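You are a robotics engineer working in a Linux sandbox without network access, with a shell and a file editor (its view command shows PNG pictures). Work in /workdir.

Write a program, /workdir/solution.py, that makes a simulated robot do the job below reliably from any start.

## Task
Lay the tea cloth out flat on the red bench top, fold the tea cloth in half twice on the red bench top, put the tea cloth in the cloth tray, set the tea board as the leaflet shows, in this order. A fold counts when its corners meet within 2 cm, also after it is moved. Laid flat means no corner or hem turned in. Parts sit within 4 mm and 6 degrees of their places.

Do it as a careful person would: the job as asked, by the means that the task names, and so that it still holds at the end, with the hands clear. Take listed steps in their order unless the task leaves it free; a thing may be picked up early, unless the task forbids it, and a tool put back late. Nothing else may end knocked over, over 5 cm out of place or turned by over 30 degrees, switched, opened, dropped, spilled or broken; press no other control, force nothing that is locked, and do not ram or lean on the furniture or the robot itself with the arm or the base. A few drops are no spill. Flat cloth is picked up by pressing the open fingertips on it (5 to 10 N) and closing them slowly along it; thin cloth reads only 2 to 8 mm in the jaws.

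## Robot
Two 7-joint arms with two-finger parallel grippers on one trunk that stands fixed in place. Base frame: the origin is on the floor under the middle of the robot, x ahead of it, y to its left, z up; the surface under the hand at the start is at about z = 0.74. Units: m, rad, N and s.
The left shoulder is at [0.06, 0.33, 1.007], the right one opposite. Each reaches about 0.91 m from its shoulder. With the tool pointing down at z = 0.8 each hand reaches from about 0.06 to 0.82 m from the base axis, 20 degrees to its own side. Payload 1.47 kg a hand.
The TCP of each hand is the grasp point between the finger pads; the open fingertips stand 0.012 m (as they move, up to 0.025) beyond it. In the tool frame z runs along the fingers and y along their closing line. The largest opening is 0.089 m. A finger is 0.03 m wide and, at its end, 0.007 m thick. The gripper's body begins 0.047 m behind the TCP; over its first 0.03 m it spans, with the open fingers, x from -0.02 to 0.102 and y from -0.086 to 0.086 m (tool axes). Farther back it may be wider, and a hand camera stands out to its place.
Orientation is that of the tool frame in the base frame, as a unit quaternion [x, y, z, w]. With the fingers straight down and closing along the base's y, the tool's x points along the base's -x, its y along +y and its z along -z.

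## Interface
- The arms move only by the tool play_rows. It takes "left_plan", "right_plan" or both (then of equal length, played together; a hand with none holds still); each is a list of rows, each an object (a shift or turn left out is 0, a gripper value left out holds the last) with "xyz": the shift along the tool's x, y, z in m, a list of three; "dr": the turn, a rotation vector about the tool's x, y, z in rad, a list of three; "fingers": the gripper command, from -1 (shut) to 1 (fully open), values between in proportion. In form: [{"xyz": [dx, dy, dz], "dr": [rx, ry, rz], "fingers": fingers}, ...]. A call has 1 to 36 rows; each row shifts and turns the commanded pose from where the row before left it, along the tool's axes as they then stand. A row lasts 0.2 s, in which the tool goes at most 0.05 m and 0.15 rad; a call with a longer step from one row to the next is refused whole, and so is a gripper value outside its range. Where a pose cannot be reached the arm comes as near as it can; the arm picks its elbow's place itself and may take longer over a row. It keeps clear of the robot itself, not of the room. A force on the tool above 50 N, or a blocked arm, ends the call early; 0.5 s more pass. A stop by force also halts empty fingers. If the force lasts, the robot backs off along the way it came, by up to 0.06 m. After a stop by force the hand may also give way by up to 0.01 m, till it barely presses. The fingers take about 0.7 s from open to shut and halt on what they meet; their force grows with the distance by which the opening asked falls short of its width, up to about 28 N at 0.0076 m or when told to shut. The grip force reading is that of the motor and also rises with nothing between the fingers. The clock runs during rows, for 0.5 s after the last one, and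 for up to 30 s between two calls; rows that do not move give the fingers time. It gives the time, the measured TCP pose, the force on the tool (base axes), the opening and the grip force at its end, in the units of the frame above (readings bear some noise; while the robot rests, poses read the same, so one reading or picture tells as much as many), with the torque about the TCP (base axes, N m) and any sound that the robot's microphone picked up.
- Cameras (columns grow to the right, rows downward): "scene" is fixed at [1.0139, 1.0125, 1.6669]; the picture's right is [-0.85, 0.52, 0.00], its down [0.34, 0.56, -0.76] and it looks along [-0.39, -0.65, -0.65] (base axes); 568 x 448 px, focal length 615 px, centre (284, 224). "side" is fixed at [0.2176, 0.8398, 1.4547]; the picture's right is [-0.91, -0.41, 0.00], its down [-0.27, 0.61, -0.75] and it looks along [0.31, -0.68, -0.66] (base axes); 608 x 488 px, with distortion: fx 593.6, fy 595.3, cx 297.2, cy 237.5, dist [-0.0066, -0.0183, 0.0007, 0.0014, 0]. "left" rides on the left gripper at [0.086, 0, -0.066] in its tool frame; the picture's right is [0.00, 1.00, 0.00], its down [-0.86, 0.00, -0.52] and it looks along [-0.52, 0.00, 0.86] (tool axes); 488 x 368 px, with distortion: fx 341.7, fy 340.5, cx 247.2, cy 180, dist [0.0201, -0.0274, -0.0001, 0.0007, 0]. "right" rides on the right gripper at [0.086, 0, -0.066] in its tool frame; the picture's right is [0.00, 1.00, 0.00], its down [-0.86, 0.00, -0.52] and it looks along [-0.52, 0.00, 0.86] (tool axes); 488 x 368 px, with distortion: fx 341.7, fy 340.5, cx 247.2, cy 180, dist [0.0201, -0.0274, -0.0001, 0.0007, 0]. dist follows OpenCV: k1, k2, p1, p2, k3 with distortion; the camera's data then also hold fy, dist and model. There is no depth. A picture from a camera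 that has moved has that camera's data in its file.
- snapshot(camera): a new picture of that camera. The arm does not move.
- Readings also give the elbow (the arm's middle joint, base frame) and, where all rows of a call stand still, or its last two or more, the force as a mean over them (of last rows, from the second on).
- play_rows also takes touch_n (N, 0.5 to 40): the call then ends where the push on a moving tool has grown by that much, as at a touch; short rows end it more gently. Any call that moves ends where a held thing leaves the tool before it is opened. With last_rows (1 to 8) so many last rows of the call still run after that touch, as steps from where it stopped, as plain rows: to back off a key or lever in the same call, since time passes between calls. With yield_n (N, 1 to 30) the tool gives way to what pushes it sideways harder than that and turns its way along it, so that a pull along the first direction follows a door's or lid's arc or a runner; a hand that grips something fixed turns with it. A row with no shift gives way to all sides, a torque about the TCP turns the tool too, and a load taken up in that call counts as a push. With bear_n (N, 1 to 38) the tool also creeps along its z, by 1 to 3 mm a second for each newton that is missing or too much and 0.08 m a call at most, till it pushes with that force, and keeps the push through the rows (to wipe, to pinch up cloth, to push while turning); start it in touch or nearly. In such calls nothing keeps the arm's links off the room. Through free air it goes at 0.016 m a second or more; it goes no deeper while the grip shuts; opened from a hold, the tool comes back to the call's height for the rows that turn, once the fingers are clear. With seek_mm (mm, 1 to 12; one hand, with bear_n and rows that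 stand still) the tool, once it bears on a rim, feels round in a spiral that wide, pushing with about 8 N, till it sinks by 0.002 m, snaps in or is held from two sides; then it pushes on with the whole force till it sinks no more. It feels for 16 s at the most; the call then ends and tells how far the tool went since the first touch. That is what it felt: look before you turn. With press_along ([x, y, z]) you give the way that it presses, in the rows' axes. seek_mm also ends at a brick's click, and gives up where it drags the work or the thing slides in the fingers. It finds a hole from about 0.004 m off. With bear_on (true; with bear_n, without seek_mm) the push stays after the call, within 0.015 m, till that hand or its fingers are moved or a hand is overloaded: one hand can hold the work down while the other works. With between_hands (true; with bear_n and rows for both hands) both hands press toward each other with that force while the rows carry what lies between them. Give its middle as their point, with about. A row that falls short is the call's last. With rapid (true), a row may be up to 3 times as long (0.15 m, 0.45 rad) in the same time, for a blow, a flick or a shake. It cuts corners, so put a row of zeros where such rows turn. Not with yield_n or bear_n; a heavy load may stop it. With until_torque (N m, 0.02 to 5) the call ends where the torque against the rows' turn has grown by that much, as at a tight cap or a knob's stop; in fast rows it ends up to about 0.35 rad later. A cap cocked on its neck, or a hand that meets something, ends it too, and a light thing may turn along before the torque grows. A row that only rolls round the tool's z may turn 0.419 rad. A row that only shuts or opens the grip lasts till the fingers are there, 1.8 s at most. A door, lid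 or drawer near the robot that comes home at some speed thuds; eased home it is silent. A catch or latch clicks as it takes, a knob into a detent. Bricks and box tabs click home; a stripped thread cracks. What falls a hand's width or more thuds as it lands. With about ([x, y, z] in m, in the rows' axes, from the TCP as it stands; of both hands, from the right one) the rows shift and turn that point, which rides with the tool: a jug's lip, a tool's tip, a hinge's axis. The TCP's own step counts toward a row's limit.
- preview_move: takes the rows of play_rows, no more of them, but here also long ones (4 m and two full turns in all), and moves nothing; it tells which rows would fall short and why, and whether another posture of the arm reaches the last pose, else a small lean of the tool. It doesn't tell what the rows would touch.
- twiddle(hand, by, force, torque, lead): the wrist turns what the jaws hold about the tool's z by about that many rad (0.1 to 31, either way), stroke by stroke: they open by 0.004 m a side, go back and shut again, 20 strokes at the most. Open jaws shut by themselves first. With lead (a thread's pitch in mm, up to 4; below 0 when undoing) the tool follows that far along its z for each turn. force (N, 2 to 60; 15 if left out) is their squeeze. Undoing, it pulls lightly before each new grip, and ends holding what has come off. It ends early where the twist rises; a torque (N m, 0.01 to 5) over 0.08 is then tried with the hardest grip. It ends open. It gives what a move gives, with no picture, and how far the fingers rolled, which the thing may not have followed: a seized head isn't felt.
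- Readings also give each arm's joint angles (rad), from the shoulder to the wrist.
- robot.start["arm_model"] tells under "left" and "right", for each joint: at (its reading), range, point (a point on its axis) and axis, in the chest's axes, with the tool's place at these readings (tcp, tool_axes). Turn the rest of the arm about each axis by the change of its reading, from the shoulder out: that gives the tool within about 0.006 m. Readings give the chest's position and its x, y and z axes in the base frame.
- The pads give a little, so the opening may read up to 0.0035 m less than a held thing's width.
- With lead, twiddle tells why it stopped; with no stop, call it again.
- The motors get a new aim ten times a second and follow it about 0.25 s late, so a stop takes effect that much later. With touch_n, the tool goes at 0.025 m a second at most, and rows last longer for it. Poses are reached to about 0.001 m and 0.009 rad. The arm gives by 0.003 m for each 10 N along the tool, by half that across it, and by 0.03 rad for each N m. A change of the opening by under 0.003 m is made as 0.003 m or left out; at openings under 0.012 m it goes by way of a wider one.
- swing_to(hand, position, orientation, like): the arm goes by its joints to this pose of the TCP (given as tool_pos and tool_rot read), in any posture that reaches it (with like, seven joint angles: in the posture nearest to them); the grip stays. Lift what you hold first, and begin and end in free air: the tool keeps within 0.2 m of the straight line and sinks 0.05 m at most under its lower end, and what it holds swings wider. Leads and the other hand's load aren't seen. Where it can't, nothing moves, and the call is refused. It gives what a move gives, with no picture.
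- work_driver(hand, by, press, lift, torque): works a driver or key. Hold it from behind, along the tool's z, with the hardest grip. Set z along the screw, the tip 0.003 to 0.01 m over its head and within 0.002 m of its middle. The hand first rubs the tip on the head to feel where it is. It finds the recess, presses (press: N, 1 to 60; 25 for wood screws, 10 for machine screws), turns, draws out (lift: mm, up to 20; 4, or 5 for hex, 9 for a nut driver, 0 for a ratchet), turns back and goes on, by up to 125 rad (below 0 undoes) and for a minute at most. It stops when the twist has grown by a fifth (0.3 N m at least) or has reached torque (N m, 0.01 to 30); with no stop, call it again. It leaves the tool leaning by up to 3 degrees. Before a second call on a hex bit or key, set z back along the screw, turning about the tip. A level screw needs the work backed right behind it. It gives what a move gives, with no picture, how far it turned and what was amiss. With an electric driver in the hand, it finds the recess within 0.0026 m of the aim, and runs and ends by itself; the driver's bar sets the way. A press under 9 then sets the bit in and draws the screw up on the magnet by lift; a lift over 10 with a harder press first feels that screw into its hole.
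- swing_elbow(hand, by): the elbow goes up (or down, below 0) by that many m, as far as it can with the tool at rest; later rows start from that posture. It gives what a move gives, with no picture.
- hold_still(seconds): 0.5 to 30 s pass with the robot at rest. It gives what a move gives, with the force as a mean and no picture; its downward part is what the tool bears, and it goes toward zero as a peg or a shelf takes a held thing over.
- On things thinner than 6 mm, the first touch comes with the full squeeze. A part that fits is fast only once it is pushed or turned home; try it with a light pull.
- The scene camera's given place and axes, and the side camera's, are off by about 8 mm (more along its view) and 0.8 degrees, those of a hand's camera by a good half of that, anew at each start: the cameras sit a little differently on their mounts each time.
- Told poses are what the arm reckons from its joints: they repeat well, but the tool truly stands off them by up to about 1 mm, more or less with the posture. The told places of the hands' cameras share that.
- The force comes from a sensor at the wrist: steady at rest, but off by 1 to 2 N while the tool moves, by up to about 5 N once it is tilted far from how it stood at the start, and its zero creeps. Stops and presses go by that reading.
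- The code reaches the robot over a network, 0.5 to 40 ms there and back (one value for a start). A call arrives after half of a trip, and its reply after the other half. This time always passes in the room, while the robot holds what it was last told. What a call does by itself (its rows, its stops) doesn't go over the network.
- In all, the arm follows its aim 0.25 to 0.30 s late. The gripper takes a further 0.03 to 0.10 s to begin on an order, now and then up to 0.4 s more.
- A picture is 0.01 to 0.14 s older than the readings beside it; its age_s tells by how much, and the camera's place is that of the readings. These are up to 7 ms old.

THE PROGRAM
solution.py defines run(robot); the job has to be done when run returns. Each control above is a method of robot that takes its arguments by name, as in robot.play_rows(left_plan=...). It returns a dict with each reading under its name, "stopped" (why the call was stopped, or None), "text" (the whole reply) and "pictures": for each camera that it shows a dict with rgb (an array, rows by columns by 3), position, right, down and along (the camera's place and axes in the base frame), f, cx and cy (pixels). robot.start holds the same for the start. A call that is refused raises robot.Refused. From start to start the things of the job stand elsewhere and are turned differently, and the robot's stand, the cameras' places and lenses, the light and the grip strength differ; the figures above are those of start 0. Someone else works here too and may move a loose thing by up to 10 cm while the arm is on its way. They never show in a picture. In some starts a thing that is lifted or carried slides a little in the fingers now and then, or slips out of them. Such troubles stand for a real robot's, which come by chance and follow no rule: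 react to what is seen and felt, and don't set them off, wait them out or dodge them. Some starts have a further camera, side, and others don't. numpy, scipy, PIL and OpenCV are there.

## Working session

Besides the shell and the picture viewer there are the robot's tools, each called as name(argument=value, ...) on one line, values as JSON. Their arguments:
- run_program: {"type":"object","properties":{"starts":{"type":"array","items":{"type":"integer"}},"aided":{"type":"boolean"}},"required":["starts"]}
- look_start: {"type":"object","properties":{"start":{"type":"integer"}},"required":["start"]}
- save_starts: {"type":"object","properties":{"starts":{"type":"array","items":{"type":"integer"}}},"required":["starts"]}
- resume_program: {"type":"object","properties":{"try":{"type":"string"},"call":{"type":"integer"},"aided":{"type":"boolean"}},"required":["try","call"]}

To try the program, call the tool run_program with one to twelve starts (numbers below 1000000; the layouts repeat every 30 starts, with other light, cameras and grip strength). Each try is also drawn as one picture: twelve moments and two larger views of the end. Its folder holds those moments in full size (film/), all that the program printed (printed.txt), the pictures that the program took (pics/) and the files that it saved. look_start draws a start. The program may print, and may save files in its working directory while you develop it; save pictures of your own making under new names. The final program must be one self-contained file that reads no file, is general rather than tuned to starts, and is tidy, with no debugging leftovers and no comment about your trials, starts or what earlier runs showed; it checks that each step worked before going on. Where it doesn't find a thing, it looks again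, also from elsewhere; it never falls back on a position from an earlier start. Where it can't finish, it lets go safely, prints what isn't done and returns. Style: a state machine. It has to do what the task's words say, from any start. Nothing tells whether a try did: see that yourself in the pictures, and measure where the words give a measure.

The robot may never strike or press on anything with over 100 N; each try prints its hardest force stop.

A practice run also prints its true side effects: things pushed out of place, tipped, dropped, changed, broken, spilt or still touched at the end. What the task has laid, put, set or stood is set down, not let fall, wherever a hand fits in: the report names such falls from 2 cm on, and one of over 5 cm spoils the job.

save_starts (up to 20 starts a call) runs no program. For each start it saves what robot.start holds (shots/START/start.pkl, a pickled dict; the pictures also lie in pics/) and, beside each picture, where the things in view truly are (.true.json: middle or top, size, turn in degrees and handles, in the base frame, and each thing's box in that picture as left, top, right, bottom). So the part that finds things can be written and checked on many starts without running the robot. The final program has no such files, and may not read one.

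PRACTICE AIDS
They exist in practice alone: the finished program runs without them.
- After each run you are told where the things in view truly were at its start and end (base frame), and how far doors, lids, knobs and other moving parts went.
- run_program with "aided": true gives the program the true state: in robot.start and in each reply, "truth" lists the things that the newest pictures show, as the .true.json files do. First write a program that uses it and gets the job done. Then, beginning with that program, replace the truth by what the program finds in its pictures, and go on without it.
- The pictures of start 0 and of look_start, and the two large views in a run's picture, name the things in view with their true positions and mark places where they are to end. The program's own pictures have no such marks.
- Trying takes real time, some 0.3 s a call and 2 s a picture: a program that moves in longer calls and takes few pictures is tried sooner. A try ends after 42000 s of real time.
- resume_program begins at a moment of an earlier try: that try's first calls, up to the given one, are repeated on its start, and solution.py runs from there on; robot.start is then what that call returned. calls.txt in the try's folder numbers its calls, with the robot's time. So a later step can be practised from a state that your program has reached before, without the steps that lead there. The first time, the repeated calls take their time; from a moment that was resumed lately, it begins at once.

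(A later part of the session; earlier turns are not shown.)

```bash
cd /workdir; cat dev/m_job.py; cat dev/x_dbg.py; cat dev/e33.py; cat dev/e30.py; cat dev/mk.sh
```

```text
class Job:
    """The state machine. Each state is a method that returns the name of the next one."""

    STEPS = ("lay the cloth flat", "fold the cloth twice", "put the cloth in the tray", "set the tea board")
    STATES = {  # how often a state may be entered, and the state that follows if it goes wrong
        "wake": (3, "wake"), "clear": (30, "survey"), "survey": (20, "survey"), "shift_heap": (4, "survey"),
        "judge": (150, "survey"), "slide_heap": (20, "judge"), "draw_hem": (30, "judge"), "lay_anew": (30, "judge"),
        "tow": (70, "judge"), "smooth": (50, "judge"), "take_up": (9, "judge"), "hang": (36, "judge"), "open_kite": (30, "judge"),
        "fold": (7, "judge"), "stow": (7, "survey"), "judge_tray": (10, "survey"), "set_board": (40, "survey")}
    MEANS = {  # from how large a share of the cloth on which means are tried in turn, while none gets it further
        0.8: "smooth tow smooth tow tow smooth tow tow smooth lay_anew smooth tow tow smooth",
        0.6: "lay_anew tow tow tow tow lay_anew draw_hem lay_anew",
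        0.0: "lay_anew draw_hem lay_anew draw_hem"}

    def __init__(self, robot):
        self.arms = Arms(robot)
        self.bench = Bench(self.arms)
        self.parts = Parts(self.arms, self.bench)
        self.spreader = Spreader(self.arms, self.bench)
        self.folder = Folder(self.arms, self.bench)
        self.done, self.tries = 0, Counter()
        self.cloth_at = self.sight = self.holder = self.length = None
        self.start_afresh(0.0)

    def start_afresh(self, share):
        """Forgets which means were tried, as the cloth lies in a new way."""
        self.best_share, self.lately, self.towed = share, Counter(), []

    def work(self):
        state = "wake"
        state = dbg(restore, self, state)
        while state:
            dbg(enter, self, state)
            most, fallback = self.STATES[state]
            self.tries[state] += 1
            self.lately[state] += 1
            if self.tries[state] > most:
                break
            try:
                state = getattr(self, state)()
            except (Trouble, ValueError) as trouble:
                print("%s: %s" % (state, trouble))
                dbg(trouble_log, self, trouble)
                self.let_go()
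                state = fallback
        self.let_go()
        if self.done < len(self.STEPS):
            print("Not done: " + ", ".join(self.STEPS[self.done:]))

    def let_go(self):
        """Frees both hands and takes them to their places of rest."""
        for _ in range(3):
            try:
                if self.bench.zone is not None:
                    self.spreader.let_go()
                self.arms.park(HANDS)
                return
            except Trouble as trouble:
                dbg(log, "TROUBLE in let_go", trouble)
                print("letting go: %s" % trouble)
                self.arms.untangle()

    def wake(self):
        for hand in HANDS:
            self.arms.swing(hand, HOME[hand])
        self.bench.survey()
        self.bench.calibrate()
        self.bench.choose_zone()
        dbg(log, "zone", self.bench.zone, "near", self.bench.near, "far", self.bench.far, "parts", len(self.bench.loose))
        return "clear"

    def survey(self):
        self.bench.survey()
        return "set_board" if self.done >= 3 else "clear"

    def clear(self):
        """Moves one part out of the way of the cloth."""
        bench = self.bench

        def cost(places):
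            return (norm(places - part.at) + 0.4 * (reach("left", places) > 0.68) + 9 * (bench.tray.distance(places) < 0.1)
                    + np.where(bench.out_of_way(places) > 0.012, 0, np.inf))

        blocking = sorted((part for part in bench.loose if bench.out_of_way(part.at) < 0), key=lambda part: -bench.out_of_way(part.at))
        for part in blocking:
            if self.parts.move_aside(part, cost):
                return "clear"
        for hand in HANDS:
            self.parts.retire(hand)
        self.cloth_at = bench.heap_middle()
        if self.cloth_at is None:
            return "judge_tray"
        bench.clutter &= ~bench.heap
        hidden = len(bench.loose) < len(SEATS) and not self.tries["judge"] and not self.tries["shift_heap"]
        return "shift_heap" if hidden or blocking and self.tries["shift_heap"] < 3 else "judge"

    def shift_heap(self):
        """Takes the cloth off parts that it hides or hems in."""
        sight = self.spreader.look("left", self.cloth_at, 0.45)
        self.arms.park(["left"])
        self.spreader.shift_heap(sight)
        return "survey"

    def judge(self):
        """Looks how the cloth lies, and picks the means to get it flat."""
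        sight = self.sight = self.spreader.look("left", self.cloth_at, 0.53)
        self.arms.park(["left"])
        self.cloth_at, share = sight.centre, sight.open_share()
        if self.done == 2 and sight.is_stack():
            return "stow"
        if share > self.best_share + 0.03:
            self.start_afresh(share)
        if norm(sight.centre - self.bench.zone) > TOW_RANGE + 0.02 and self.lately["slide_heap"] < 2:
            return "slide_heap"
        self.done = int(sight.is_flat())
        if self.done:
            return "fold"
        hem = sight.best_hem()
        barred = {"smooth": sight.cuts.max() > 0.07,
                  "lay_anew": not hem or self.spreader.hem_grips([corner.at for corner in hem], sight.centre, 0.008)[0] > 2.5}
        due = Counter()
        for state in next(means for least, means in self.MEANS.items() if share > least).split():
            due[state] += 1
            if self.lately[state] < due[state] and not barred.get(state):
                return state
        return "take_up"

    def slide_heap(self):
        if self.spreader.slide_heap(self.sight):
            self.cloth_at = self.bench.zone
        return "judge"

    def draw_hem(self):
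        if self.spreader.draw_hem(self.sight):
            self.cloth_at = self.bench.zone
        return "judge"

    def tow(self):
        way = self.spreader.tow(self.sight, self.towed)
        if way is not None:
            self.towed.append(way)
            self.cloth_at = self.bench.zone
        return "judge"

    def take_up(self):
        self.start_afresh(0.0)
        self.done, self.length, self.cloth_at = 0, 0.0, self.bench.zone
        self.holder = self.spreader.take_up(self.sight, 2.4 * self.tries["take_up"])
        return "hang"

    def hang(self):
        """Passes the cloth from hand to hand by its lowest tip, till it hangs from a corner."""
        tip = self.spreader.hanging_tip(self.holder, 0.43 if self.length else 0.35)
        self.length = -tip[2]
        if self.length > 0.315:
            return "open_kite"
        self.holder = self.spreader.take_tip(self.holder, tip)
        return "hang"

    def open_kite(self):
        before = self.lately["open_kite"] - 1
        if before == 3:
            raise Trouble("the cloth does not open from this corner")
        opened = self.spreader.open_kite(self.holder, self.length, PI * (before % 2), 0.1 if before < 2 else 0)
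        return "judge" if opened else "open_kite"

    def lay_anew(self):
        self.cloth_at = self.bench.zone
        self.spreader.lay_anew([corner.at for corner in self.sight.best_hem()], self.sight.centre)
        return "judge"

    def smooth(self):
        self.spreader.smooth(self.sight, self.lately["smooth"] > 1)
        return "judge"

    def fold(self):
        self.start_afresh(0.0)
        self.cloth_at = self.folder.fold_second(self.folder.fold_first(self.sight))
        sight = self.folder.look("left", self.cloth_at, 0.35, 0.008)
        dbg(corner_shots, self, sight, "bench")
        if not sight.is_stack():
            raise Trouble("the folds are not clean")
        self.done = 2
        return "stow"

    def stow(self):
        self.bench.find_tray()
        sight = self.folder.look("left", self.cloth_at, 0.35, 0.008)
        self.cloth_at = sight.centre
        if not sight.is_stack():
            raise Trouble("the folds are not clean")
        return "judge_tray" if self.folder.stow(sight, dbg(stow_depth, (0.065, 0.075, 0.057)[(self.tries["stow"] - 1) % 3])) else "stow"

    def judge_tray(self):
        """Looks whether the cloth lies in the tray as it was folded; if not, it is taken out again."""
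        tray = self.bench.tray
        self.sight = self.folder.look("left", tray.centre, 0.35, 0.013, tray)
        dbg(corner_shots, self, self.sight, "tray")
        self.arms.park(["left"])
        if self.done < 2 or not self.sight.is_stack() or tray.distance(self.sight.edge).max() > 0:
            return "take_up"
        self.done = 3
        return "survey"

    def set_board(self):
        """Checks the board, and brings the next part of the leaflet nearer to it or sets it."""
        bench = self.bench
        view = self.parts.review_board()
        seat = next((seat for seat in SEATS if seat not in bench.seated), None)
        if seat is None:
            self.done = 4
            return None
        bench.loose = [part for part in bench.loose if not part.base]
        bench.loose += self.parts.strays(view, seat)
        parts = sorted((part for part in bench.loose if part.kind is seat.kind), key=lambda part: (-part.base, norm(part.at - bench.board.centre)))
        if not parts:
            raise Trouble("the %s is not in view" % seat.kind.name)
        if not self.parts.bring_near(parts[0], seat):
            self.parts.seat(parts[0], seat)
        return "set_board"
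NAME = {'tasting cup': 'cup', 'brewing pot': 'pot', 'tea strainer': 'strainer', 'pot lid': 'lid', 'leaf caddy': 'caddy'}
def dbg(f, *args): return f(*args)
def save_o(im):
    save_o.n += 1; cv2.imwrite('o%02d.png' % save_o.n, im)
save_o.n = 0
def cl(a):
    t = truth(a.shot, 'tea cloth')
    if t: log('   cloth', np.array(t[0]['own_corners']).tolist(), 'open', t[0]['lies_open'], 'top', t[0]['top_z'])
    return np.array(t[0]['own_corners']) if t else None
def st(a, tag, hs=HANDS):
    l = a.last
    log('  ', tag, *[f"| {h[0]} {a.tip(h)} w{l[h+'_width']}" for h in hs], (l['stopped'] or '')[:20])
def scene(a):
    a.shot = a.robot.snapshot(camera='scene'); return cl(a)
def true_part(a, kind, at):
    T = [t for t in a.shot.get('truth', []) if NAME.get(t['name']) == kind.name]
    return min(T, key=lambda t: norm(np.array(t['centre'][:2]) - at)) if T else None
def part_error(a, part, tag, fresh=False):
    if fresh: save_o(a.view('left' if a.pose('left')[2] < 1 else 'right').rgb[..., ::-1])
    t = true_part(a, part.kind, part.at)
    if not fresh and (not t or norm(part.at - t['centre'][:2]) < 0.002): return
    log(' ', part.kind.name, part.at, tag, t and (np.round(1000 * (part.at - t['centre'][:2]), 1), t['tilt'], t['foot_top_z']), 't', a.last['time'])
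def held_error(a, part, at):
    v = a.view('left'); t = true_part(a, part.kind, at); save_o(v.rgb[..., ::-1])
    pickle.dump((v.__dict__, part.kind.name, at, a.pose('left'), a.shot.get('truth')), open('held%02d.pkl' % save_o.n, 'wb'))
    log('   held', t and (np.round(1000 * (t['centre'][:2] - at), 1), t['tilt'], t['foot_top_z']), 'q', np.round(a.last['left_joint angles'], 1))
def show_sight(self, v, s, G):
    a = self.arms; t = truth(a.shot, 'tea cloth'); C = np.array(t[0]['own_corners']) if t else None
    pickle.dump((v.__dict__, G.low, t), open('sight%02d.pkl' % (save_o.n + 1), 'wb'))
    im = v.plan(G, BENCH_Z + 0.002)[0][::-1, ::-1, ::-1].copy()
    def px(p): return tuple(np.round(np.array(G.shape) - 1 - (p[:2] - G.low) / G.cell).astype(int)[::-1].tolist())
    for k in s.corners:
        for e, l in k.hems: cv2.line(im, px(k.at), px(k.at + e * l), (0, 255, 0) if k.skew < 0.22 else (255, 128, 0), 1)
    if C is not None:
        for k, q in enumerate(C): cv2.circle(im, px(q), 4, (0, 255, 255), 1); cv2.putText(im, str(k), px(q + 0.005), 0, 0.5, (0, 255, 255), 1)
        t = truth(a.shot, 'tea cloth')[0]
        cv2.putText(im, 'open %.2f top %.3f A %.2f' % (t['lies_open'], t['top_z'], s.area / .295 ** 2), (5, 390), 0, 0.6, (0, 255, 255), 1)
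    mm = lambda x: np.round(1000 * np.asarray(x)).astype(int)
    save_o(im); log('  o%d' % save_o.n, 'sides', mm(s.sides), 'area %.3f' % (s.area / .295 ** 2), 'cuts', mm(s.cuts), 'dent', mm(s.dent()), 'true', C is not None and (t['lies_open'], mm(norm(C - np.roll(C, 1, 0))), mm(norm(C[:2] - C[2:]))))
    if C is not None and norm(C - C[0]).max() < 0.08: spread(a, '     ')
def check_tip(self, views, tip):
    a = self.arms; t = truth(a.shot, 'tea cloth'); C = np.array(t[0]['own_corners']) if t else None
    check_tip.n += 1
    pickle.dump(([(v.__dict__, p) for v, p in views], tip, C, self.bench.zone), open('tip%d.pkl' % check_tip.n, 'wb'))
    if C is None or tip is None: return tip
    p = views[-1][1]; C = (C - hung_at(p, np.zeros(3))) @ Rot.from_euler('z', p[3]).as_matrix(); c = C[np.argmin(norm(C - tip))]; log('tip', tip, 'err', tip - c, 'depths', np.sort(-C[:, 2]))
    return tip
check_tip.n = 0
def pick_pairs(self, sight, pairs):
    t = truth(self.arms.shot, 'tea cloth') if hasattr(self.arms, 'shot') else None
    if not t: return pairs
    C = np.array(t[0]['own_corners'])[:, :2]
    if FIRST_PAIR and not pick_pairs.__dict__.get('n'):
        pick_pairs.n = 1; want = FIRST_PAIR[START % len(FIRST_PAIR)]
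        pair = [min(sight.corners, key=lambda c: norm(c.at - C[k])) for k in want]
        if all(norm(c.at - C[k]) < 0.035 for c, k in zip(pair, want)): pairs = [tuple(pair)] + pairs
    log('pairs', [['%d/%d' % (np.argmin(norm(C - c.at)), 1000 * norm(C - c.at).min()) for c in p] for p in pairs])
    return pairs
FIRST_PAIR = None
def stow_depth(d): return d
def fold_path(path, length): return path
def variant():
    f = '/workdir/dev/variant.txt'; n = int(open(f).read())
    if 'runs' in os.getcwd(): open(f, 'w').write(str(n + 1))
    log('variant', n); return n
def spread(a, tag=''):
    t = truth(a.shot, 'tea cloth')
    if not t: return log(tag, 'not seen')
    C = np.array(t[0]['own_corners']); D = C[:, None] - C[None]
    log(tag, 'max2d %.0f max3d %.0f' % (1000 * norm(D[..., :2]).max(), 1000 * norm(D).max()), np.round(1000 * (C - [*C.mean(0)[:2], .74])).astype(int).tolist(), 'top', t[0]['top_z'])
def side_shot(a, h, tag=''):
    v = a.view(h); spread(a, tag); save_o(cv2.resize(v.rgb[:300, 60:428, ::-1], (400, 326)))
def top_shot(a, h, p, tag='', d=0.3):
    a.move({h: view_pose(above(p, 0), d, PI, hand=h)}, width=OPEN); v = a.view(h); spread(a, tag)
    G = Grid(np.asarray(p) - 0.13, np.asarray(p) + 0.13, 0.0008); im = v.plan(G, BENCH_Z + 0.005)[0][::-1, ::-1, ::-1].copy()
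    for t in truth(a.shot, 'tea cloth'):
        for k, q in enumerate(np.array(t['own_corners'])):
            q = v.ground(v.project(q), BENCH_Z + 0.005); px = tuple(np.round(np.array(G.shape) - 1 - (q[:2] - G.low) / G.cell).astype(int)[::-1].tolist())
            cv2.circle(im, px, 2, (0, 255, 255), -1); cv2.putText(im, str(k), (px[0] + 3, px[1] - 3), 0, 0.4, (0, 255, 255), 1)
    save_o(im); return v
def scene_spread(a, tag):
    a.shot = a.robot.snapshot(camera='scene'); spread(a, tag)
def trouble_log(job, e):
    a = job.arms; log('TROUBLE', e, a.pose('left')[:3], a.pose('right')[:3], 'call', a.robot.n)
    if not isinstance(e, Trouble):
        import traceback; log(traceback.format_exc()[-700:])
def save_board(P, v):
    pickle.dump((v.__dict__, tuple(P.bench.board), P.arms.shot.get('truth')), open('board%02d.pkl' % len(P.bench.seated), 'wb'))
def corner_shots(job, sight, tag):
    a = job.arms; t = truth(a.shot, 'tea cloth')
    if not t or not CORNER_SHOTS: return
    C = np.array(t[0]['own_corners']); c = sight.quad[np.argmin(norm(sight.quad - C.mean(0)[:2]))]; out = []
    for turn in (0, 0.6, -0.6):
        yaw = angle_of(sight.centre - c) + turn; p = view_pose(above(c, 0.008), 0.17, yaw, -0.2 if turn else 0.3)
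        if in_reach('left', p) and job.bench.gaps([p], OPEN)[0] > 0.02:
            a.move({'left': [a.pose('left') * [1, 1, 0, 1, 1, 1] + [0, 0, 1, 0, 0, 0], p * [1, 1, 0, 1, 1, 1] + [0, 0, 1, 0, 0, 0], p]}); v = a.view('left'); out.append((v.__dict__, truth(a.shot, 'tea cloth')))
    a.move({'left': a.pose('left') * [1, 1, 0, 1, 1, 1] + [0, 0, 1.03, 0, 0, 0]})
    pickle.dump((out, sight.quad, C), open('corner_%s%02d.pkl' % (tag, save_o.n), 'wb'))
class Counted:
    """Counts the calls, so that the log names resume points."""
    def __init__(self, robot): self.robot, self.start, self.Refused, self.n = robot, robot.start, robot.Refused, 0
    def __getattr__(self, name):
        def call(**k):
            self.n += 1
            r = getattr(self.robot, name)(**k)
            if 'right_elbow' in r and r['right_elbow'][1] < -0.47: log('ELBOW', self.n, np.array(r['right_elbow']), np.array(r['right_joint angles'][:3]), np.array(r['right_tool_pos']))
            return r
        return call
def flat_state(x):
    if isinstance(x, Part): return ('Part', x.kind.name, x.at, x.base)
    if isinstance(x, Box): return ('Box',) + tuple(x)
    if isinstance(x, list): return [flat_state(y) for y in x]
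    if isinstance(x, dict): return {SEATS.index(k): flat_state(y) for k, y in x.items()}
    return x
def full_state(x):
    if isinstance(x, list): return [full_state(y) for y in x]
    if isinstance(x, dict): return {SEATS[k]: full_state(y) for k, y in x.items()}
    if isinstance(x, tuple) and x[0] == 'Part': return Part([k for k in KINDS if k.name == x[1]][0], *x[2:])
    if isinstance(x, tuple) and x[0] == 'Box': return Box(*x[1:])
    return x
def enter(job, state):
    import time
    a = job.arms; log('>', state, 'call', a.robot.n, 't', a.last['time'], 'wall', int(time.time() - enter.t0))
    keep = {k: v for k, v in job.__dict__.items() if isinstance(v, (str, int, float, np.ndarray, dict))}
    pickle.dump((state, a.robot.n, a.mounts, a.rest, {k: flat_state(v) for k, v in job.bench.__dict__.items() if k != 'arms'}, keep), open('state%.1f.pkl' % a.last['time'], 'wb'))
    if state in STOP_AT or a.last['time'] - enter.__dict__.setdefault('s0', a.last['time']) > CAP: raise SystemExit
import time, glob
enter.t0 = time.time(); log('clock', time.strftime('%H:%M:%S'))
def restore(job, state):
    t = job.arms.last['time']
    if t < 1: return state
    F = sorted(glob.glob('/workdir/runs/*_start%d/state*.pkl' % START), key=lambda f: (round(abs(float(f.split('state')[-1][:-4]) - t), 1), f))
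    state, job.arms.robot.n, job.arms.mounts, job.arms.rest, B, keep = pickle.load(open(F[0], 'rb')); log('restored', F[0], t)
    job.bench.__dict__.update({k: full_state(v) for k, v in B.items()}); job.__dict__.update(keep); job.tries = Counter(take_up=1); job.lately = Counter(); job.bench.seated = job.bench.seated or {}
    global STOP_AT; STOP_AT = RESUMED_STOP
    return RESUME.get(state, state)
def run(robot):
    try: Job(Counted(robot)).work()
    except SystemExit: pass
    except Exception:
        import traceback; log(traceback.format_exc()[-900:])
STOP_AT, RESUME, CAP, CORNER_SHOTS, RESUMED_STOP = (), {}, 1150, False, ('survey', 'take_up', 'judge')
def stow_depth(d): return (0.077, 0.065, 0.058)[variant() % 3]
STOP_AT, RESUME, CAP, CORNER_SHOTS, RESUMED_STOP = (), {'fold': 'judge'}, 1150, False, ('survey', 'take_up')
#!/bin/bash
cd /workdir/dev; cat head.py m_geo.py m_arm.py m_view.py m_bench.py m_parts.py m_cloth.py m_job.py x_dbg.py "$@" > ../solution.py; python3 -m py_compile ../solution.py && rm -rf ../__pycache__
python3 /workdir/dev/names.py
```

```bash
cd /workdir; sed -n 352,560p dev/m_cloth.py | cut -c1-200 | head -c 29000
```

```text
        dbg(st, arms, "air")
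        if not self.holds(taker):
            arms.shift([taker], -0.15 * ahead + [0, 0, 0.04], width=OPEN)
            return holder
        span = max(0.75 * length, 0.1)
        arms.move({hand: tips_at(hand, self.bench.zone + [0, SIDE[hand] * span / 2], 0.4, -SIDE[hand] * PI / 2, [0, -SIDE[hand] * 0.45])
                   for hand in HANDS}, step=0.03)
        arms.grip([holder], OPEN)
        arms.shift([holder], [0, SIDE[holder] * 0.15, 0.03])
        return taker

    def look_past(self, holder):
        """Looks at the cloth with the free hand, and returns the corners that show."""
        corners = self.look(OTHER[holder], self.bench.zone - [0, SIDE[holder] * 0.03]).corners
        if not corners:
            raise Trouble("no corner of the cloth shows")
        return corners

    def hoist(self, holder):
        self.arms.move({holder: self.hang(holder, 0.44), OTHER[holder]: self.arms.rest[OTHER[holder]]})
        if self.arms.askew(holder):
            self.arms.swing(holder, self.hang(holder, 0.44))
        if not self.holds(holder):
            raise Trouble("the cloth has left the hand")

    def lay_kite(self, holder, length, turn):
        """Lays down what hangs from one hand, so that its lowest corner trails flat. Returns that corner."""
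        bench, side = self.bench, SIDE[holder]
        end = np.array([max(bench.zone[0] - 0.2, bench.near + 0.01), bench.zone[1] + side * 0.15])
        while reach(holder, end) < 0.29:
            end[0] += 0.005
        depth = min(bench.far - 0.04, bench.zone[0] + 0.2) - end[0]
        trail = heading(-side * max(np.arccos(min(depth / (length + 0.07), 1)), 0.5))
        poses = [tips_at(holder, end + trail * far, high, -side * (PI / 2 + turn)) for far, high in lay_track(length, 0.045)]
        self.hoist(holder)
        self.arms.move({holder: poses[0]})
        self.arms.move({holder: poses[1:]}, step=0.03)
        return max(self.look_past(holder), key=lambda corner: corner.at @ trail)

    def pinch_hem(self, hand, corner, hem, width, skip=0.0):
        """Pinches along a hem while the other hand holds the cloth."""
        way, other = corner.hems[hem].way, corner.hems[1 - hem].way
        place = corner.at + way * (0.008 + skip) + HEM_INSET * unit(other - way * (other @ way))
        turn = wrap(PI / 2 - angle_of(SIDE[hand] * (place + way * width - self.arms.tip(OTHER[hand])[:2])))
        self.pinch({hand: (place, way, self.grip_yaw(hand, place, way, turn))}, width)

    def side_corner(self, holder):
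        """The corner that lies a hem's length from a hand, and the number of that hem; or None."""
        held, found = self.arms.tip(holder)[:2], []
        for corner in self.look_past(holder):
            aims = [hem.way @ unit(held - corner.at) for hem in corner.hems]
            hem = int(np.argmax(aims))
            if (0.2 < norm(held - corner.at) < 0.325 and corner.skew < 0.35 and aims[hem] > 0.8
                    and corner.hems[hem].length > 0.07 and corner.hems[1 - hem].length > 0.025):
                found.append((corner, hem))
        return max(found, key=lambda option: option[0].at[0], default=None)

    def open_kite(self, holder, length, turn, least):
        """From a hold on one corner, lays the cloth out by a second one. Returns whether that one showed.
        It goes on only if the trailing corner has a straight hem of the least length."""
        hand = OTHER[holder]
        corner = self.lay_kite(holder, length, turn)
        hem = int(corner.hems[1].length > corner.hems[0].length)
        dbg(log, "kite", turn, [h.length for h in corner.hems])
        if corner.hems[hem].length < least:
            return False
        self.pinch_hem(hand, corner, hem, 0.07, np.clip(corner.hems[hem].length - 0.085, 0, 0.05))
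        self.lay_pair(1, 0.255, 0.42, holder)
        self.unpinch([hand])
        self.retire([hand])
        found = self.side_corner(holder)
        if not found:
            return False
        corner, hem = found
        self.pinch_hem(hand, corner, hem, PLEAT)
        self.lay_pair(-1, 0.29, 0.32, holder, SIDE[holder] * 0.04)
        self.arms.grip([holder], 0.05)
        self.retire([holder])
        self.unpinch([hand])
        self.retire([hand])
        return True

    def stretch(self, most):
        arms = self.arms
        apart = arms.tip("left") - arms.tip("right")
        arms.move({hand: arms.pose(hand) + np.r_[SIDE[hand] * unit(apart) * (most - norm(apart)) / 2, 0, 0, 0] for hand in HANDS},
                  step=0.005, touch_n=1.5)
        dbg(log, "stretch", norm(apart), norm(arms.tip("left") - arms.tip("right")))
        return norm(arms.tip("left") - arms.tip("right"))

    def lay_pair(self, trail, length, most, holder=None, aside=0.0):
        """Lifts what both hands hold, squares it to the robot and lays it down, trailing to +x or -x.
        A holder has a corner, not a pleat."""
        arms, zone = self.arms, self.bench.zone
        apart = (arms.tip("left") - arms.tip("right"))[:2]
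        middle = (arms.tip("left") + arms.tip("right"))[:2] / 2
        turn = wrap(PI / 2 - angle_of(apart))
        yaws = {hand: arms.pose(hand)[3] for hand in HANDS}
        turns = {hand: twist(hand, zone, -SIDE[hand] * PI / 2) - twist(hand, zone, yaws[hand]) if hand == holder else turn for hand in HANDS}

        def both(centre, high, span, done, lean):
            line = heading(angle_of(apart) + done * turn)
            return {hand: tips_at(hand, centre + SIDE[hand] * line * span / 2, high, yaws[hand] + done * turns[hand],
                                  -SIDE[hand] * lean * line) for hand in HANDS}

        def follow(stages, step):
            arms.move({hand: [stage[hand] for stage in stages] for hand in HANDS}, step=step)

        def crowding(end):
            places = [end + [0, SIDE[hand] * (most - 0.04 + 0.1 * (hand != holder)) / 2] for hand in HANDS]
            return max(0.025 - self.bench.surroundings(places)[0].min(), 0)

        x = max(zone[0] - trail * (CLOTH_SIDE / 2 - HEM_INSET), 0.28)
        end = min((np.array([x, zone[1] + aside + shift]) for shift in (0, 0.02, -0.02, 0.04, -0.04, 0.06, -0.06)), key=crowding)
        room = self.bench.far - 0.03 - end[0] if trail > 0 else end[0] - 0.2
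        track = lay_track(length, np.clip(room - length - 0.025, 0.01, 0.05))
        start, top = end + [trail * track[0][0], 0], track[0][1] + 0.02
        span = min(norm(apart) - 0.005, 0.29)
        lifted = middle + 0.6 * (zone - middle)
        follow([both(middle, 0.08, span, 0, 0.1), both(lifted, top, span, 0, 0.2)]
               + [both(lifted + done * (start - lifted), top, span, done, 0.2) for done in (0.25, 0.5, 0.75, 1)], 0.035)
        span = self.stretch(most) - 0.004
        follow([both(end + [trail * far, 0], high, span, 1, 0.2 * min(high / 0.1, 1)) for far, high in track[:-1]]
               + [both(end, 0.028, span, 1, 0), both(end, 0.006, span - 0.03, 1, 0)], 0.03)

    def drag(self, ways, width):
        """Presses each hand on the cloth at the first of its poses, and takes it through the others."""
        arms = self.arms
        arms.move({hand: [way[0] + [0, 0, z, 0, 0, 0] for z in (0.14, 0.05)] for hand, way in ways.items()}, width=width)
        for hand in ways:
            arms.shift([hand], [0, 0, -0.063], step=0.005, touch_n=3)
        dbg(st, arms, "pressed", list(ways))
        if max(arms.tip(hand)[2] for hand in ways) > BENCH_Z + 0.025:
            raise Trouble("something hard lies under the cloth")
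        arms.move({hand: way + np.array([0, 0, arms.pose(hand)[2] - way[0][2], 0, 0, 0]) for hand, way in ways.items()}, step=0.015, bear_n=5)
        dbg(st, arms, "drawn", list(ways))
        self.lift_off(list(ways))

    def lift_off(self, hands):
        """Takes hands off the cloth, slowly at first."""
        self.arms.nudge({hand: [np.array([0, 0, z]) for z in (0.0007,) * 5 + (0.01, 0.02)] for hand in hands})
        self.retire(hands)

    def slide_way(self, sight, points, way, most):
        """The poses, by hand, for sliding the cloth by the foremost of some points as far as there is room, and how far that is."""
        offsets = points - sight.centre
        place = points[np.argmax(offsets @ way - 0.7 * abs(offsets @ across(way)))]
        runs = np.linspace(0, most, int(most / 0.02) + 2)
        outlines = sight.edge[::8] + runs[:, None, None] * way
        room = np.minimum(self.bench.surroundings(outlines)[0].min(-1), self.bench.inset(outlines))
        free = (room > np.minimum(room[0] - 0.002, 0.008)).all(1)
        options = []
        for hand, turn in product(HANDS, (0, 0.8, -0.8, 1.5, -1.5)):
            places = place + runs[:, None] * way
            poses = np.array([tips_at(hand, at, 0.003, easy_yaw(hand, places.mean(0)) + turn) for at in places])
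            gaps = self.bench.gaps(poses, 0.03)
            count = max(np.argmin(np.r_[free & (gaps > 0.007) & (abs(reach(hand, places) - 0.505) < 0.225), False]), 1)
            options.append((runs[count - 1] + min(gaps[:count].min(), 0.02) - 0.05 * abs(reach(hand, places).mean() - 0.47) - 0.003 * abs(turn),
                            {hand: poses[:count]}, runs[count - 1]))
        return max(options, key=lambda option: option[0])[1:]

    def slide_heap(self, sight):
        """Slides the cloth as it lies to the work place. Returns whether the way was free."""
        by = self.bench.zone - sight.centre
        ways, run = self.slide_way(sight, sight.core, unit(by), norm(by))
        dbg(log, "slide", by, run)
        if run > 0.03:
            self.drag(ways, 0.03)
        return run > 0.03

    def shift_heap(self, sight):
        """Slides the cloth away from what stands by it, or else lifts it away."""
        bench = self.bench
        options = [(way, *self.slide_way(sight, sight.core, way, 0.16)) for way in FAN[::2]]
        _, ways, run = max(options, key=lambda option: 2 * option[2] - norm(sight.centre + option[2] * option[0] - bench.zone))
        dbg(log, "shift", run)
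        if run > 0.07:
            self.drag(ways, 0.03)
            return
        places = bench.zone + np.mgrid[-0.1:0.11:0.02, -0.2:0.21:0.02].reshape(2, -1).T
        room = np.min([bench.surroundings(places)[0].min(-1), bench.inset(places), norm(places - sight.centre)], axis=0)
        hand = self.take_up(sight, 0)
        self.arms.move({hand: [tips_at(hand, places[np.argmax(room)], z, PI) for z in (0.42, 0.04)]}, step=0.03)
        self.arms.grip([hand], 0.05)
        self.arms.shift([hand], [0, 0, 0.05], step=0.02, rapid=False)
        self.retire([hand])

    def tow(self, sight, tried):
        """Slides the cloth away from a blunt corner or a short side, so that what is turned under rolls out.
        It favours ways that were not tried lately, and returns the one it took, or None."""
        middle = sight.quad.mean(0)
        blunt = np.clip((sight.cuts - 0.006) / 0.012, 0, 1.5)
        short = np.clip((CLOTH_SIDE - norm(sight.middles - np.roll(sight.middles, 2, 0))) / 0.02, 0, 1.5)
        options = []
        for start, need in zip([*sight.quad, *sight.middles], [*blunt, *(short + 0.4 * (blunt + np.roll(blunt, 1)))]):
            way, off = unit(middle - start), sight.centre - self.bench.zone
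            ways, run = self.slide_way(sight, sight.inner, way, np.sqrt(max(TOW_RANGE ** 2 - (off @ across(way)) ** 2, 0)) - off @ way)
            if run > 0.05:
                options.append(((need + 0.4) * min(run, 0.11) / (1 + 3 * sum(max(way @ old - 0.5, 0) * 2 for old in tried)), way, ways, run))
        if not options:
            return None
        _, way, ways, run = max(options, key=lambda option: option[0])
        dbg(log, "tow", way, run, list(ways), "blunt", blunt, "short", short)
        self.drag(ways, 0.03)
        return way

    def draw_ways(self, left, right, body):
        """The cost and each hand's poses for drawing two corners apart and square to the robot, in the work place."""
        left, right = (corner.at + 0.02 * unit(corner.hems[0].way + corner.hems[1].way) for corner in (left, right))
```

```bash
cd /workdir; cat dev/m_geo.py dev/m_arm.py dev/m_view.py; cat dev/head.py
```

```text
PI = np.pi
HANDS = ("left", "right")
OTHER = {"left": "right", "right": "left"}
SIDE = {"left": 1.0, "right": -1.0}
SHOULDER = {"left": np.array([0.06, 0.33, 1.007]), "right": np.array([0.06, -0.33, 1.007])}
BENCH_Z = 0.74
OPEN = 0.089
UPPER_ARM, FOREARM = 0.298, 0.351
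CAMERA_AT = np.array([0.086, 0.0, -0.066])
CAMERA_AXES = np.array([[0, 1, 0], [-0.855, 0, -0.518], [-0.518, 0, 0.855]]).T
CAMERA_TILT = 0.545
HAND_BALLS = np.array([  # x, y, z in the tool frame and radius
    [0, 0, 0.005, 0.022], [0, 0.03, -0.055, 0.04], [0, -0.03, -0.055, 0.04], [0, 0, -0.11, 0.058],
    [-0.03, 0, -0.11, 0.035], [0.088, 0, -0.072, 0.03], [0, 0, -0.18, 0.05], [0, 0, -0.25, 0.06]])


class Trouble(Exception):
    """A step did not come out as it should."""


def wrap(angle):
    return (angle + PI) % (2 * PI) - PI


def norm(v):
    return np.linalg.norm(v, axis=-1)


def unit(v):
    return np.asarray(v, float) / max(norm(v), 1e-12)


def heading(angle):
    return np.array([np.cos(angle), np.sin(angle)])


def angle_of(v):
    return float(np.arctan2(v[1], v[0]))


def across(v):
    return np.array([-v[1], v[0]])


def turned(v, angle):
    return np.asarray(v, float) @ np.array([heading(angle), across(heading(angle))])


def above(xy, height):
    return np.array([xy[0], xy[1], BENCH_Z + height])


def tip_length(width):
    """How far the fingertips stand beyond the TCP at an opening."""
    return np.sqrt(0.055 ** 2 - (width / 2 - 0.009) ** 2) - 0.030


def finger_command(width):
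    return float(np.clip(2 * width / OPEN - 1, -1, 1))


# A pose is [x, y, z, yaw, lean x, lean y]. The hand's camera looks along the yaw, the
# jaws close across it, and the lean is the way in which the fingers tip from straight down.

def rotation(pose):
    lean = Rot.from_rotvec([pose[5], -pose[4], 0]).as_matrix()
    return lean @ Rot.from_euler("z", pose[3]).as_matrix() @ np.diag([-1.0, 1.0, -1.0])


def easy_yaw(hand, point):
    """The yaw at which the last joint stands in the middle of its range."""
    return angle_of(point[:2] - SHOULDER[hand][:2]) + PI


def twist(hand, point, yaw):
    return wrap(yaw - easy_yaw(hand, point))


def flange_of(hand, pose):
    """Where the last joint is, seen from the shoulder."""
    return pose[:3] - 0.2467 * rotation(pose)[:, 2] - SHOULDER[hand]


def wrist_distance(hand, pose):
    z, flange = rotation(pose)[:, 2], flange_of(hand, pose)
    return norm(flange - 0.076 * unit(flange - z * (flange @ z)))


def reach(hand, xy):
    return norm(np.asarray(xy)[..., :2] - SHOULDER[hand][:2])


def pose_at(hand, point, yaw, lean=(0, 0), beyond=0.0):
    """The pose with the spot `beyond` the TCP at a point, leaning outward if the reach needs it."""
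    point = np.asarray(point, float)
    outward = unit(point[:2] - SHOULDER[hand][:2])
    for extra in np.arange(0, 0.9, 0.01):
        pose = np.r_[point, yaw, np.add(lean, extra * outward)]
        pose[:3] -= beyond * rotation(pose)[:, 2]
        if wrist_distance(hand, pose) < 0.636:
            break
    return pose


def view_pose(target, distance, yaw, tilt=CAMERA_TILT, hand=None):
    """The pose that aims a hand's camera at a target. The full tilt looks straight down; with
    the hand named, it looks as much aslant as keeps the wrist in reach and away from the shoulder."""
    outward = unit(target[:2] - SHOULDER[hand][:2]) if hand else 0
    for extra in sorted(np.arange(-0.6, 0.9, 0.02), key=abs):
        pose = np.r_[0, 0, 0, yaw, extra * outward - tilt * heading(yaw)]
        pose[:3] = target - rotation(pose) @ (CAMERA_AT + distance * CAMERA_AXES[:, 2])
        if not hand or wrist_distance(hand, pose) < 0.63 and norm(flange_of(hand, pose)[:2]) > 0.28:
            break
    return pose


def hand_shape(width):
    """Balls that cover the hand at an opening: x, y, z in the tool frame and radius."""
    finger = [(x, y, z, radius) for x in (-0.01, 0, 0.01)
              for y, z, radius in ((0.0035, tip_length(width) - 0.004, 0.005), (0.005, 0.003, 0.006), (0.009, -0.018, 0.009))]
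    finger += [(0, 0.018, -0.042, 0.017), (0, 0.02, -0.065, 0.022)]
    return np.array([(x, side * (width / 2 + y), z, radius) for x, y, z, radius in finger for side in (-1, 1)]
                    + [(0, 0, -0.085, 0.038), (0.05, 0, -0.073, 0.025), (0.085, 0, -0.073, 0.026), (0, 0, -0.13, 0.06), (0, 0, -0.2, 0.06)])


def placed(poses, shape):
    return np.array([pose[:3] + shape[:, :3] @ rotation(pose).T for pose in poses])


def arm_balls(hand, pose, elbow=None):
    """The centres and radii of balls that cover an arm. An elbow that isn't given points upward."""
    R, shoulder = rotation(pose), SHOULDER[hand]
    centres = pose[:3] + HAND_BALLS[:, :3] @ R.T
    inward = unit(shoulder - centres[-1])
    wrist = centres[-1] + 0.076 * unit(inward - R[:, 2] * (inward @ R[:, 2]))
    if elbow is None:
        way, length = unit(wrist - shoulder), norm(wrist - shoulder)
        along = np.clip((UPPER_ARM ** 2 - FOREARM ** 2 + length ** 2) / (2 * length), -UPPER_ARM, UPPER_ARM)
        elbow = shoulder + along * way + np.sqrt(UPPER_ARM ** 2 - along ** 2) * unit([0, 0, 1] - way * way[2])
    links = np.vstack([np.linspace(wrist, elbow, 7), np.linspace(elbow, shoulder, 5)[1:]])
    return np.vstack([centres, links]), np.r_[HAND_BALLS[:, 3], np.full(len(links), 0.062)]


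def arm_gap(poses):
    """The room between the two arms."""
    (a, ra), (b, rb) = (arm_balls(hand, poses[hand]) for hand in HANDS)
    return (norm(a[:, None] - b[None]) - ra[:, None] - rb[None]).min()
HOME = {"left": np.array([0.44, 0.45, 1.1, PI, 0, 0]), "right": np.array([0.5, -0.27, 1.1, PI, 0, 0])}


class Arms:
    """Moves both arms through lists of poses and keeps the last readings."""

    def __init__(self, robot):
        self.robot = robot
        self.last = robot.start
        self.mounts = {hand: np.zeros(6) for hand in HANDS}
        self.rest = {"left": pose_at("left", [0.42, 0.58, 1.08], PI), "right": pose_at("right", [0.5, -0.35, 1.08], PI)}

    def pose(self, hand):
        R = Rot.from_quat(self.last[hand + "_tool_rot"]).as_matrix()
        lean = unit(R[:2, 2]) * np.arctan2(norm(R[:2, 2]), -R[2, 2])
        level = Rot.from_rotvec([lean[1], -lean[0], 0]).as_matrix().T @ R
        return np.r_[self.last[hand + "_tool_pos"], angle_of(-level[:, 0]), lean]

    def width(self, hand):
        return self.last[hand + "_width"]

    def tip(self, hand):
        pose = self.pose(hand)
        return pose[:3] + tip_length(self.width(hand)) * rotation(pose)[:, 2]

    def call(self, control, **arguments):
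        try:
            self.last = control(**arguments)
        except self.robot.Refused as refusal:
            raise Trouble("a call was refused: %s" % refusal) from None
        return self.last["stopped"]

    def play(self, plans, **options):
        return self.call(self.robot.play_rows, **{hand + "_plan": rows for hand, rows in plans.items()}, **options)

    def rows(self, ways, step, turn):
        tracks = {}
        for hand, way in ways.items():
            track = np.vstack([self.pose(hand), way])
            track[:, 3] = [easy_yaw(hand, p) + twist(hand, p, p[3]) for p in track]
            tracks[hand] = track
        legs = np.diff(np.array(list(tracks.values())), axis=1)
        counts = np.ceil(np.maximum(norm(legs[..., :3]) / step, norm(legs[..., 3:]) / turn).max(0) + 1e-6).astype(int)
        plans = {}
        for hand, track in tracks.items():
            poses = np.vstack([track[:1]] + [np.linspace(track[i], track[i + 1], n + 1)[1:] for i, n in enumerate(counts)])
            turns = [rotation(p) for p in poses]
            plans[hand] = [{"xyz": (turns[i].T @ (poses[i + 1, :3] - poses[i, :3])).tolist(),
                            "dr": Rot.from_matrix(turns[i].T @ turns[i + 1]).as_rotvec().tolist()}
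                           for i in range(len(poses) - 1)]
        return plans

    def move(self, ways, step=0.045, turn=0.13, width=None, **options):
        """Takes each hand through its poses. Returns why it stopped if options allow a stop."""
        ways = {hand: np.array([pose_at(hand, p[:3], p[3], p[4:]) for p in np.atleast_2d(way)]) for hand, way in ways.items()}
        if step <= 0.005:
            self.wait(0.5)
        plans = self.rows(ways, step, turn)
        if width is not None:
            for rows in plans.values():
                rows[0]["fingers"] = finger_command(width)
        for first in range(0, len(next(iter(plans.values()))), 36):
            stopped = self.play({hand: rows[first:first + 36] for hand, rows in plans.items()}, **options)
            if stopped and options:
                return stopped
            if stopped:
                raise Trouble("a move was stopped: " + str(stopped))
        for hand, way in ways.items():
            if norm(self.pose(hand)[:3] - way[-1, :3]) > 0.015:
                log("SHORT", hand, way[-1], self.pose(hand), self.last[hand + "_joint angles"])
                raise Trouble("the %s hand fell short" % hand)
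        return None

    def shift(self, hands, by, **options):
        return self.move({hand: self.pose(hand) + np.r_[by, 0, 0, 0] for hand in hands}, **options)

    def nudge(self, steps, **options):
        """Shifts each hand by its steps from where it was last told to be, as while it presses on something."""
        return self.play({hand: [{"xyz": (rotation(self.pose(hand)).T @ step).tolist()} for step in own]
                          for hand, own in steps.items()}, **options)

    def grip(self, hands, width):
        self.play({hand: [{"fingers": finger_command(width)}] for hand in hands})

    def wait(self, seconds):
        self.call(self.robot.hold_still, seconds=seconds)

    def swing(self, hand, pose):
        """Goes to a pose by the joints, into the posture with the elbow up and the wrist untwisted."""
        bearing = easy_yaw(hand, pose) - PI
        like = [-SIDE[hand] * bearing, -0.3, 0, 2.0, 0, 1.4, 0]
        self.call(self.robot.swing_to, hand=hand, position=pose[:3].tolist(), like=like,
                  orientation=Rot.from_matrix(rotation(pose)).as_quat().tolist())

    def askew(self, hand):
        """Whether an elbow has wandered aside."""
        return abs(self.last[hand + "_joint angles"][2]) > 0.5 or self.last[hand + "_elbow"][2] < SHOULDER[hand][2] + 0.2

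    def halfway(self, hand):
        """A pose on the way to the place of rest that keeps the wrist away from the shoulder."""
        pose = self.pose(hand)
        middle = (pose + self.rest[hand]) / 2
        middle[:2] += unit(middle[:2] - SHOULDER[hand][:2]) * max(0.44 - reach(hand, middle), 0)
        middle[3] = easy_yaw(hand, middle) + (twist(hand, pose, pose[3]) + twist(hand, self.rest[hand], PI)) / 2
        return middle

    def park(self, hands):
        """Takes hands that are in free air to their places of rest, and brings back their elbows.
        The right elbow comes back first, as a wall may stand on its side."""
        ways = {hand: [self.halfway(hand), self.rest[hand]] for hand in hands
                if norm(self.pose(hand)[:3] - self.rest[hand][:3]) > 0.01 and not (hand == "right" and self.askew(hand))}
        if ways:
            self.move(ways)
        for hand in filter(self.askew, hands):
            dbg(log, "straighten", hand, np.array(self.last[hand + "_joint angles"][:3]), self.pose(hand)[:3])
            if hand == "right" and arm_gap({hand: HOME[hand], "left": self.pose("left")}) > 0.1:
                self.swing(hand, HOME[hand])
                self.move({hand: self.rest[hand]})
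            else:
                self.swing(hand, self.rest[hand])

    def untangle(self):
        """Frees arms that have run into each other or to the end of a joint."""
        for hand in 2 * HANDS:
            with suppress(Trouble):
                self.shift([hand], [0, 0, 0.05], step=0.02, rapid=False)
            with suppress(Trouble):
                self.shift([hand], 0.1 * unit(HOME[hand][:3] - self.pose(hand)[:3]), step=0.02, rapid=False)
        for hand in 2 * HANDS:
            with suppress(Trouble):
                self.swing(hand, HOME[hand])

    def view(self, hand, settle=0.5):
        self.wait(settle)
        self.shot = self.robot.snapshot(camera=hand)
        view = View(self.shot["pictures"][hand], self.width(hand), self.mounts[hand])
        view.hide(*arm_balls(OTHER[hand], self.pose(OTHER[hand]), np.array(self.last[OTHER[hand] + "_elbow"])))
        return view
class View:
    """One picture of a hand's camera, with its geometry."""

    def __init__(self, picture, width, mount=np.zeros(6)):
        self.rgb = picture["rgb"]
        self.told = np.array(picture["position"], float), np.array([picture["right"], picture["down"], picture["along"]], float).T
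        self.seat(mount)
        self.K = np.array([[picture["f"], 0, picture["cx"]], [0, picture.get("fy", picture["f"]), picture["cy"]], [0, 0, 1.0]])
        self.dist = np.array(picture.get("dist", np.zeros(5)), float)
        self.clear = np.full(self.rgb.shape[:2], 255, np.uint8)
        end = tip_length(width) + 0.003
        for side in (-1, 1):
            box = [[x, side * (width / 2 + y), z] for x in (-0.018, 0.018)
                   for y, z in ((-0.003, end), (0.011, end), (-0.003, -0.05), (0.034, -0.05))]
            outline = self.pixels((np.array(box) - CAMERA_AT) @ CAMERA_AXES)
            cv2.fillConvexPoly(self.clear, cv2.convexHull(outline.astype(np.int32)), 0)

    def tints(self):
        """Green over red, blue over green, and brightness, as logarithms less those of the bench."""
        level = np.log(cv2.GaussianBlur(self.rgb.astype(np.float32), (0, 0), 0.8) + 6)
        layers = level[..., 1] - level[..., 0], level[..., 2] - level[..., 1], level.mean(-1)
        seen = self.clear > 0
        bench = seen & (layers[0] < np.percentile(layers[0][seen], 10) + 0.15)
        return np.dstack([layer - np.median(layer[bench]) for layer in layers])

    def seat(self, mount):
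        """Corrects the told place of the camera by a shift and a turn in its own axes."""
        eye, axes = self.told
        self.eye, self.axes = eye + axes @ mount[:3], axes @ Rot.from_rotvec(mount[3:]).as_matrix()
        return self

    def hide(self, centres, radii):
        """Marks what lies behind these balls as not shown."""
        seen = (centres - self.eye) @ self.axes
        for spot, pixel, radius in zip(seen, self.pixels(seen), radii):
            if spot[2] > 0.03 and norm(spot[:2]) < 1.1 * spot[2] + radius:
                size = self.K[0, 0] * radius * norm(spot) / spot[2] ** 2
                cv2.circle(self.clear, tuple(int(v) for v in pixel), int(size), 0, -1)

    def pixels(self, seen):
        depth = np.maximum(seen[..., 2], 1e-3)
        x, y = seen[..., 0] / depth, seen[..., 1] / depth
        r = np.minimum(x * x + y * y, 1.2)
        k1, k2, p1, p2, k3 = self.dist
        gain = 1 + r * (k1 + r * (k2 + r * k3))
        u = x * gain + 2 * p1 * x * y + p2 * (r + 2 * x * x)
        v = y * gain + p1 * (r + 2 * y * y) + 2 * p2 * x * y
        return np.stack([self.K[0, 0] * u + self.K[0, 2], self.K[1, 1] * v + self.K[1, 2]], -1)

    def project(self, points):
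        return self.pixels((np.asarray(points, float) - self.eye) @ self.axes)

    def ground(self, pixels, z):
        """Where the rays through the pixels meet the level z."""
        pixels = np.asarray(pixels, float)
        flat = cv2.undistortPoints(pixels.reshape(-1, 1, 2), self.K, self.dist).reshape(-1, 2)
        rays = np.c_[flat, np.ones(len(flat))] @ self.axes.T
        return (self.eye + rays * ((z - self.eye[2]) / rays[:, 2])[:, None]).reshape(pixels.shape[:-1] + (3,))

    def plan(self, grid, z, image=None):
        """The picture drawn onto a level grid, and which cells it shows."""
        pixels = self.project(np.dstack([grid.points(), np.full(grid.shape, z)])).astype(np.float32)
        return (cv2.remap(self.rgb if image is None else image, pixels, None, cv2.INTER_LINEAR),
                cv2.remap(self.clear, pixels, None, cv2.INTER_NEAREST) > 0)


class Grid:
    """Square cells over a part of the bench; rows run along x and columns along y."""

    def __init__(self, low, high, cell):
        self.low, self.cell = np.asarray(low, float), cell
        self.shape = tuple(np.ceil((np.asarray(high) - self.low) / cell).astype(int))

    def points(self):
        return self.low + self.cell * np.moveaxis(np.indices(self.shape), 0, -1)

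    def polygon(self, corners):
        index = np.rint(16 * (np.asarray(corners)[:, ::-1] - self.low[::-1]) / self.cell).astype(np.int32)
        return cv2.fillPoly(np.zeros(self.shape, np.uint8), [index], 1, shift=4) > 0

    def sample(self, image, points, outside=0.0):
        index = (np.asarray(points, float)[..., :2] - self.low) / self.cell
        values = ndimage.map_coordinates(image, index.reshape(-1, 2).T, output=np.float32, order=1, cval=outside)
        return values.reshape(index.shape[:-1])


def largest(mask):
    labels, count = ndimage.label(mask)
    return labels == 1 + np.argmax(np.bincount(labels.ravel())[1:]) if count else mask


def falls(profiles, offsets):
    """The offset at which each profile falls most steeply."""
    slope = -np.gradient(profiles, axis=1)
    weights = np.maximum(slope - 0.6 * slope.max(1, keepdims=True), 0) + 1e-9
    return (weights * offsets).sum(1) / weights.sum(1)


def lookup(image, pixels):
    index = np.moveaxis(np.rint(pixels).astype(int), -1, 0)
    return image[index[1].clip(0, image.shape[0] - 1), index[0].clip(0, image.shape[1] - 1)]
import numpy as np, cv2, json, pickle, os, sys
from collections import Counter, namedtuple
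from contextlib import contextmanager, suppress
from itertools import chain, permutations, product
from scipy import ndimage, optimize, spatial
from scipy.spatial.transform import Rotation as Rot
START = int(os.getcwd().split('start')[-1].split('_')[0]) if 'start' in os.getcwd() else 0
_log = open('log.txt', 'a') if 'runs' in os.getcwd() else sys.stdout
def log(*a): print(' '.join(str(x) for x in a).replace(', ', ' ').replace(' 0.', ' .').replace('[0.', '[.').replace('-0.', '-.').replace('np.float64', ''), file=_log, flush=True)
np.set_printoptions(precision=3, suppress=True, linewidth=200)
def truth(rep, name): return [t for t in rep.get('truth', []) if t['name'] == name]
```

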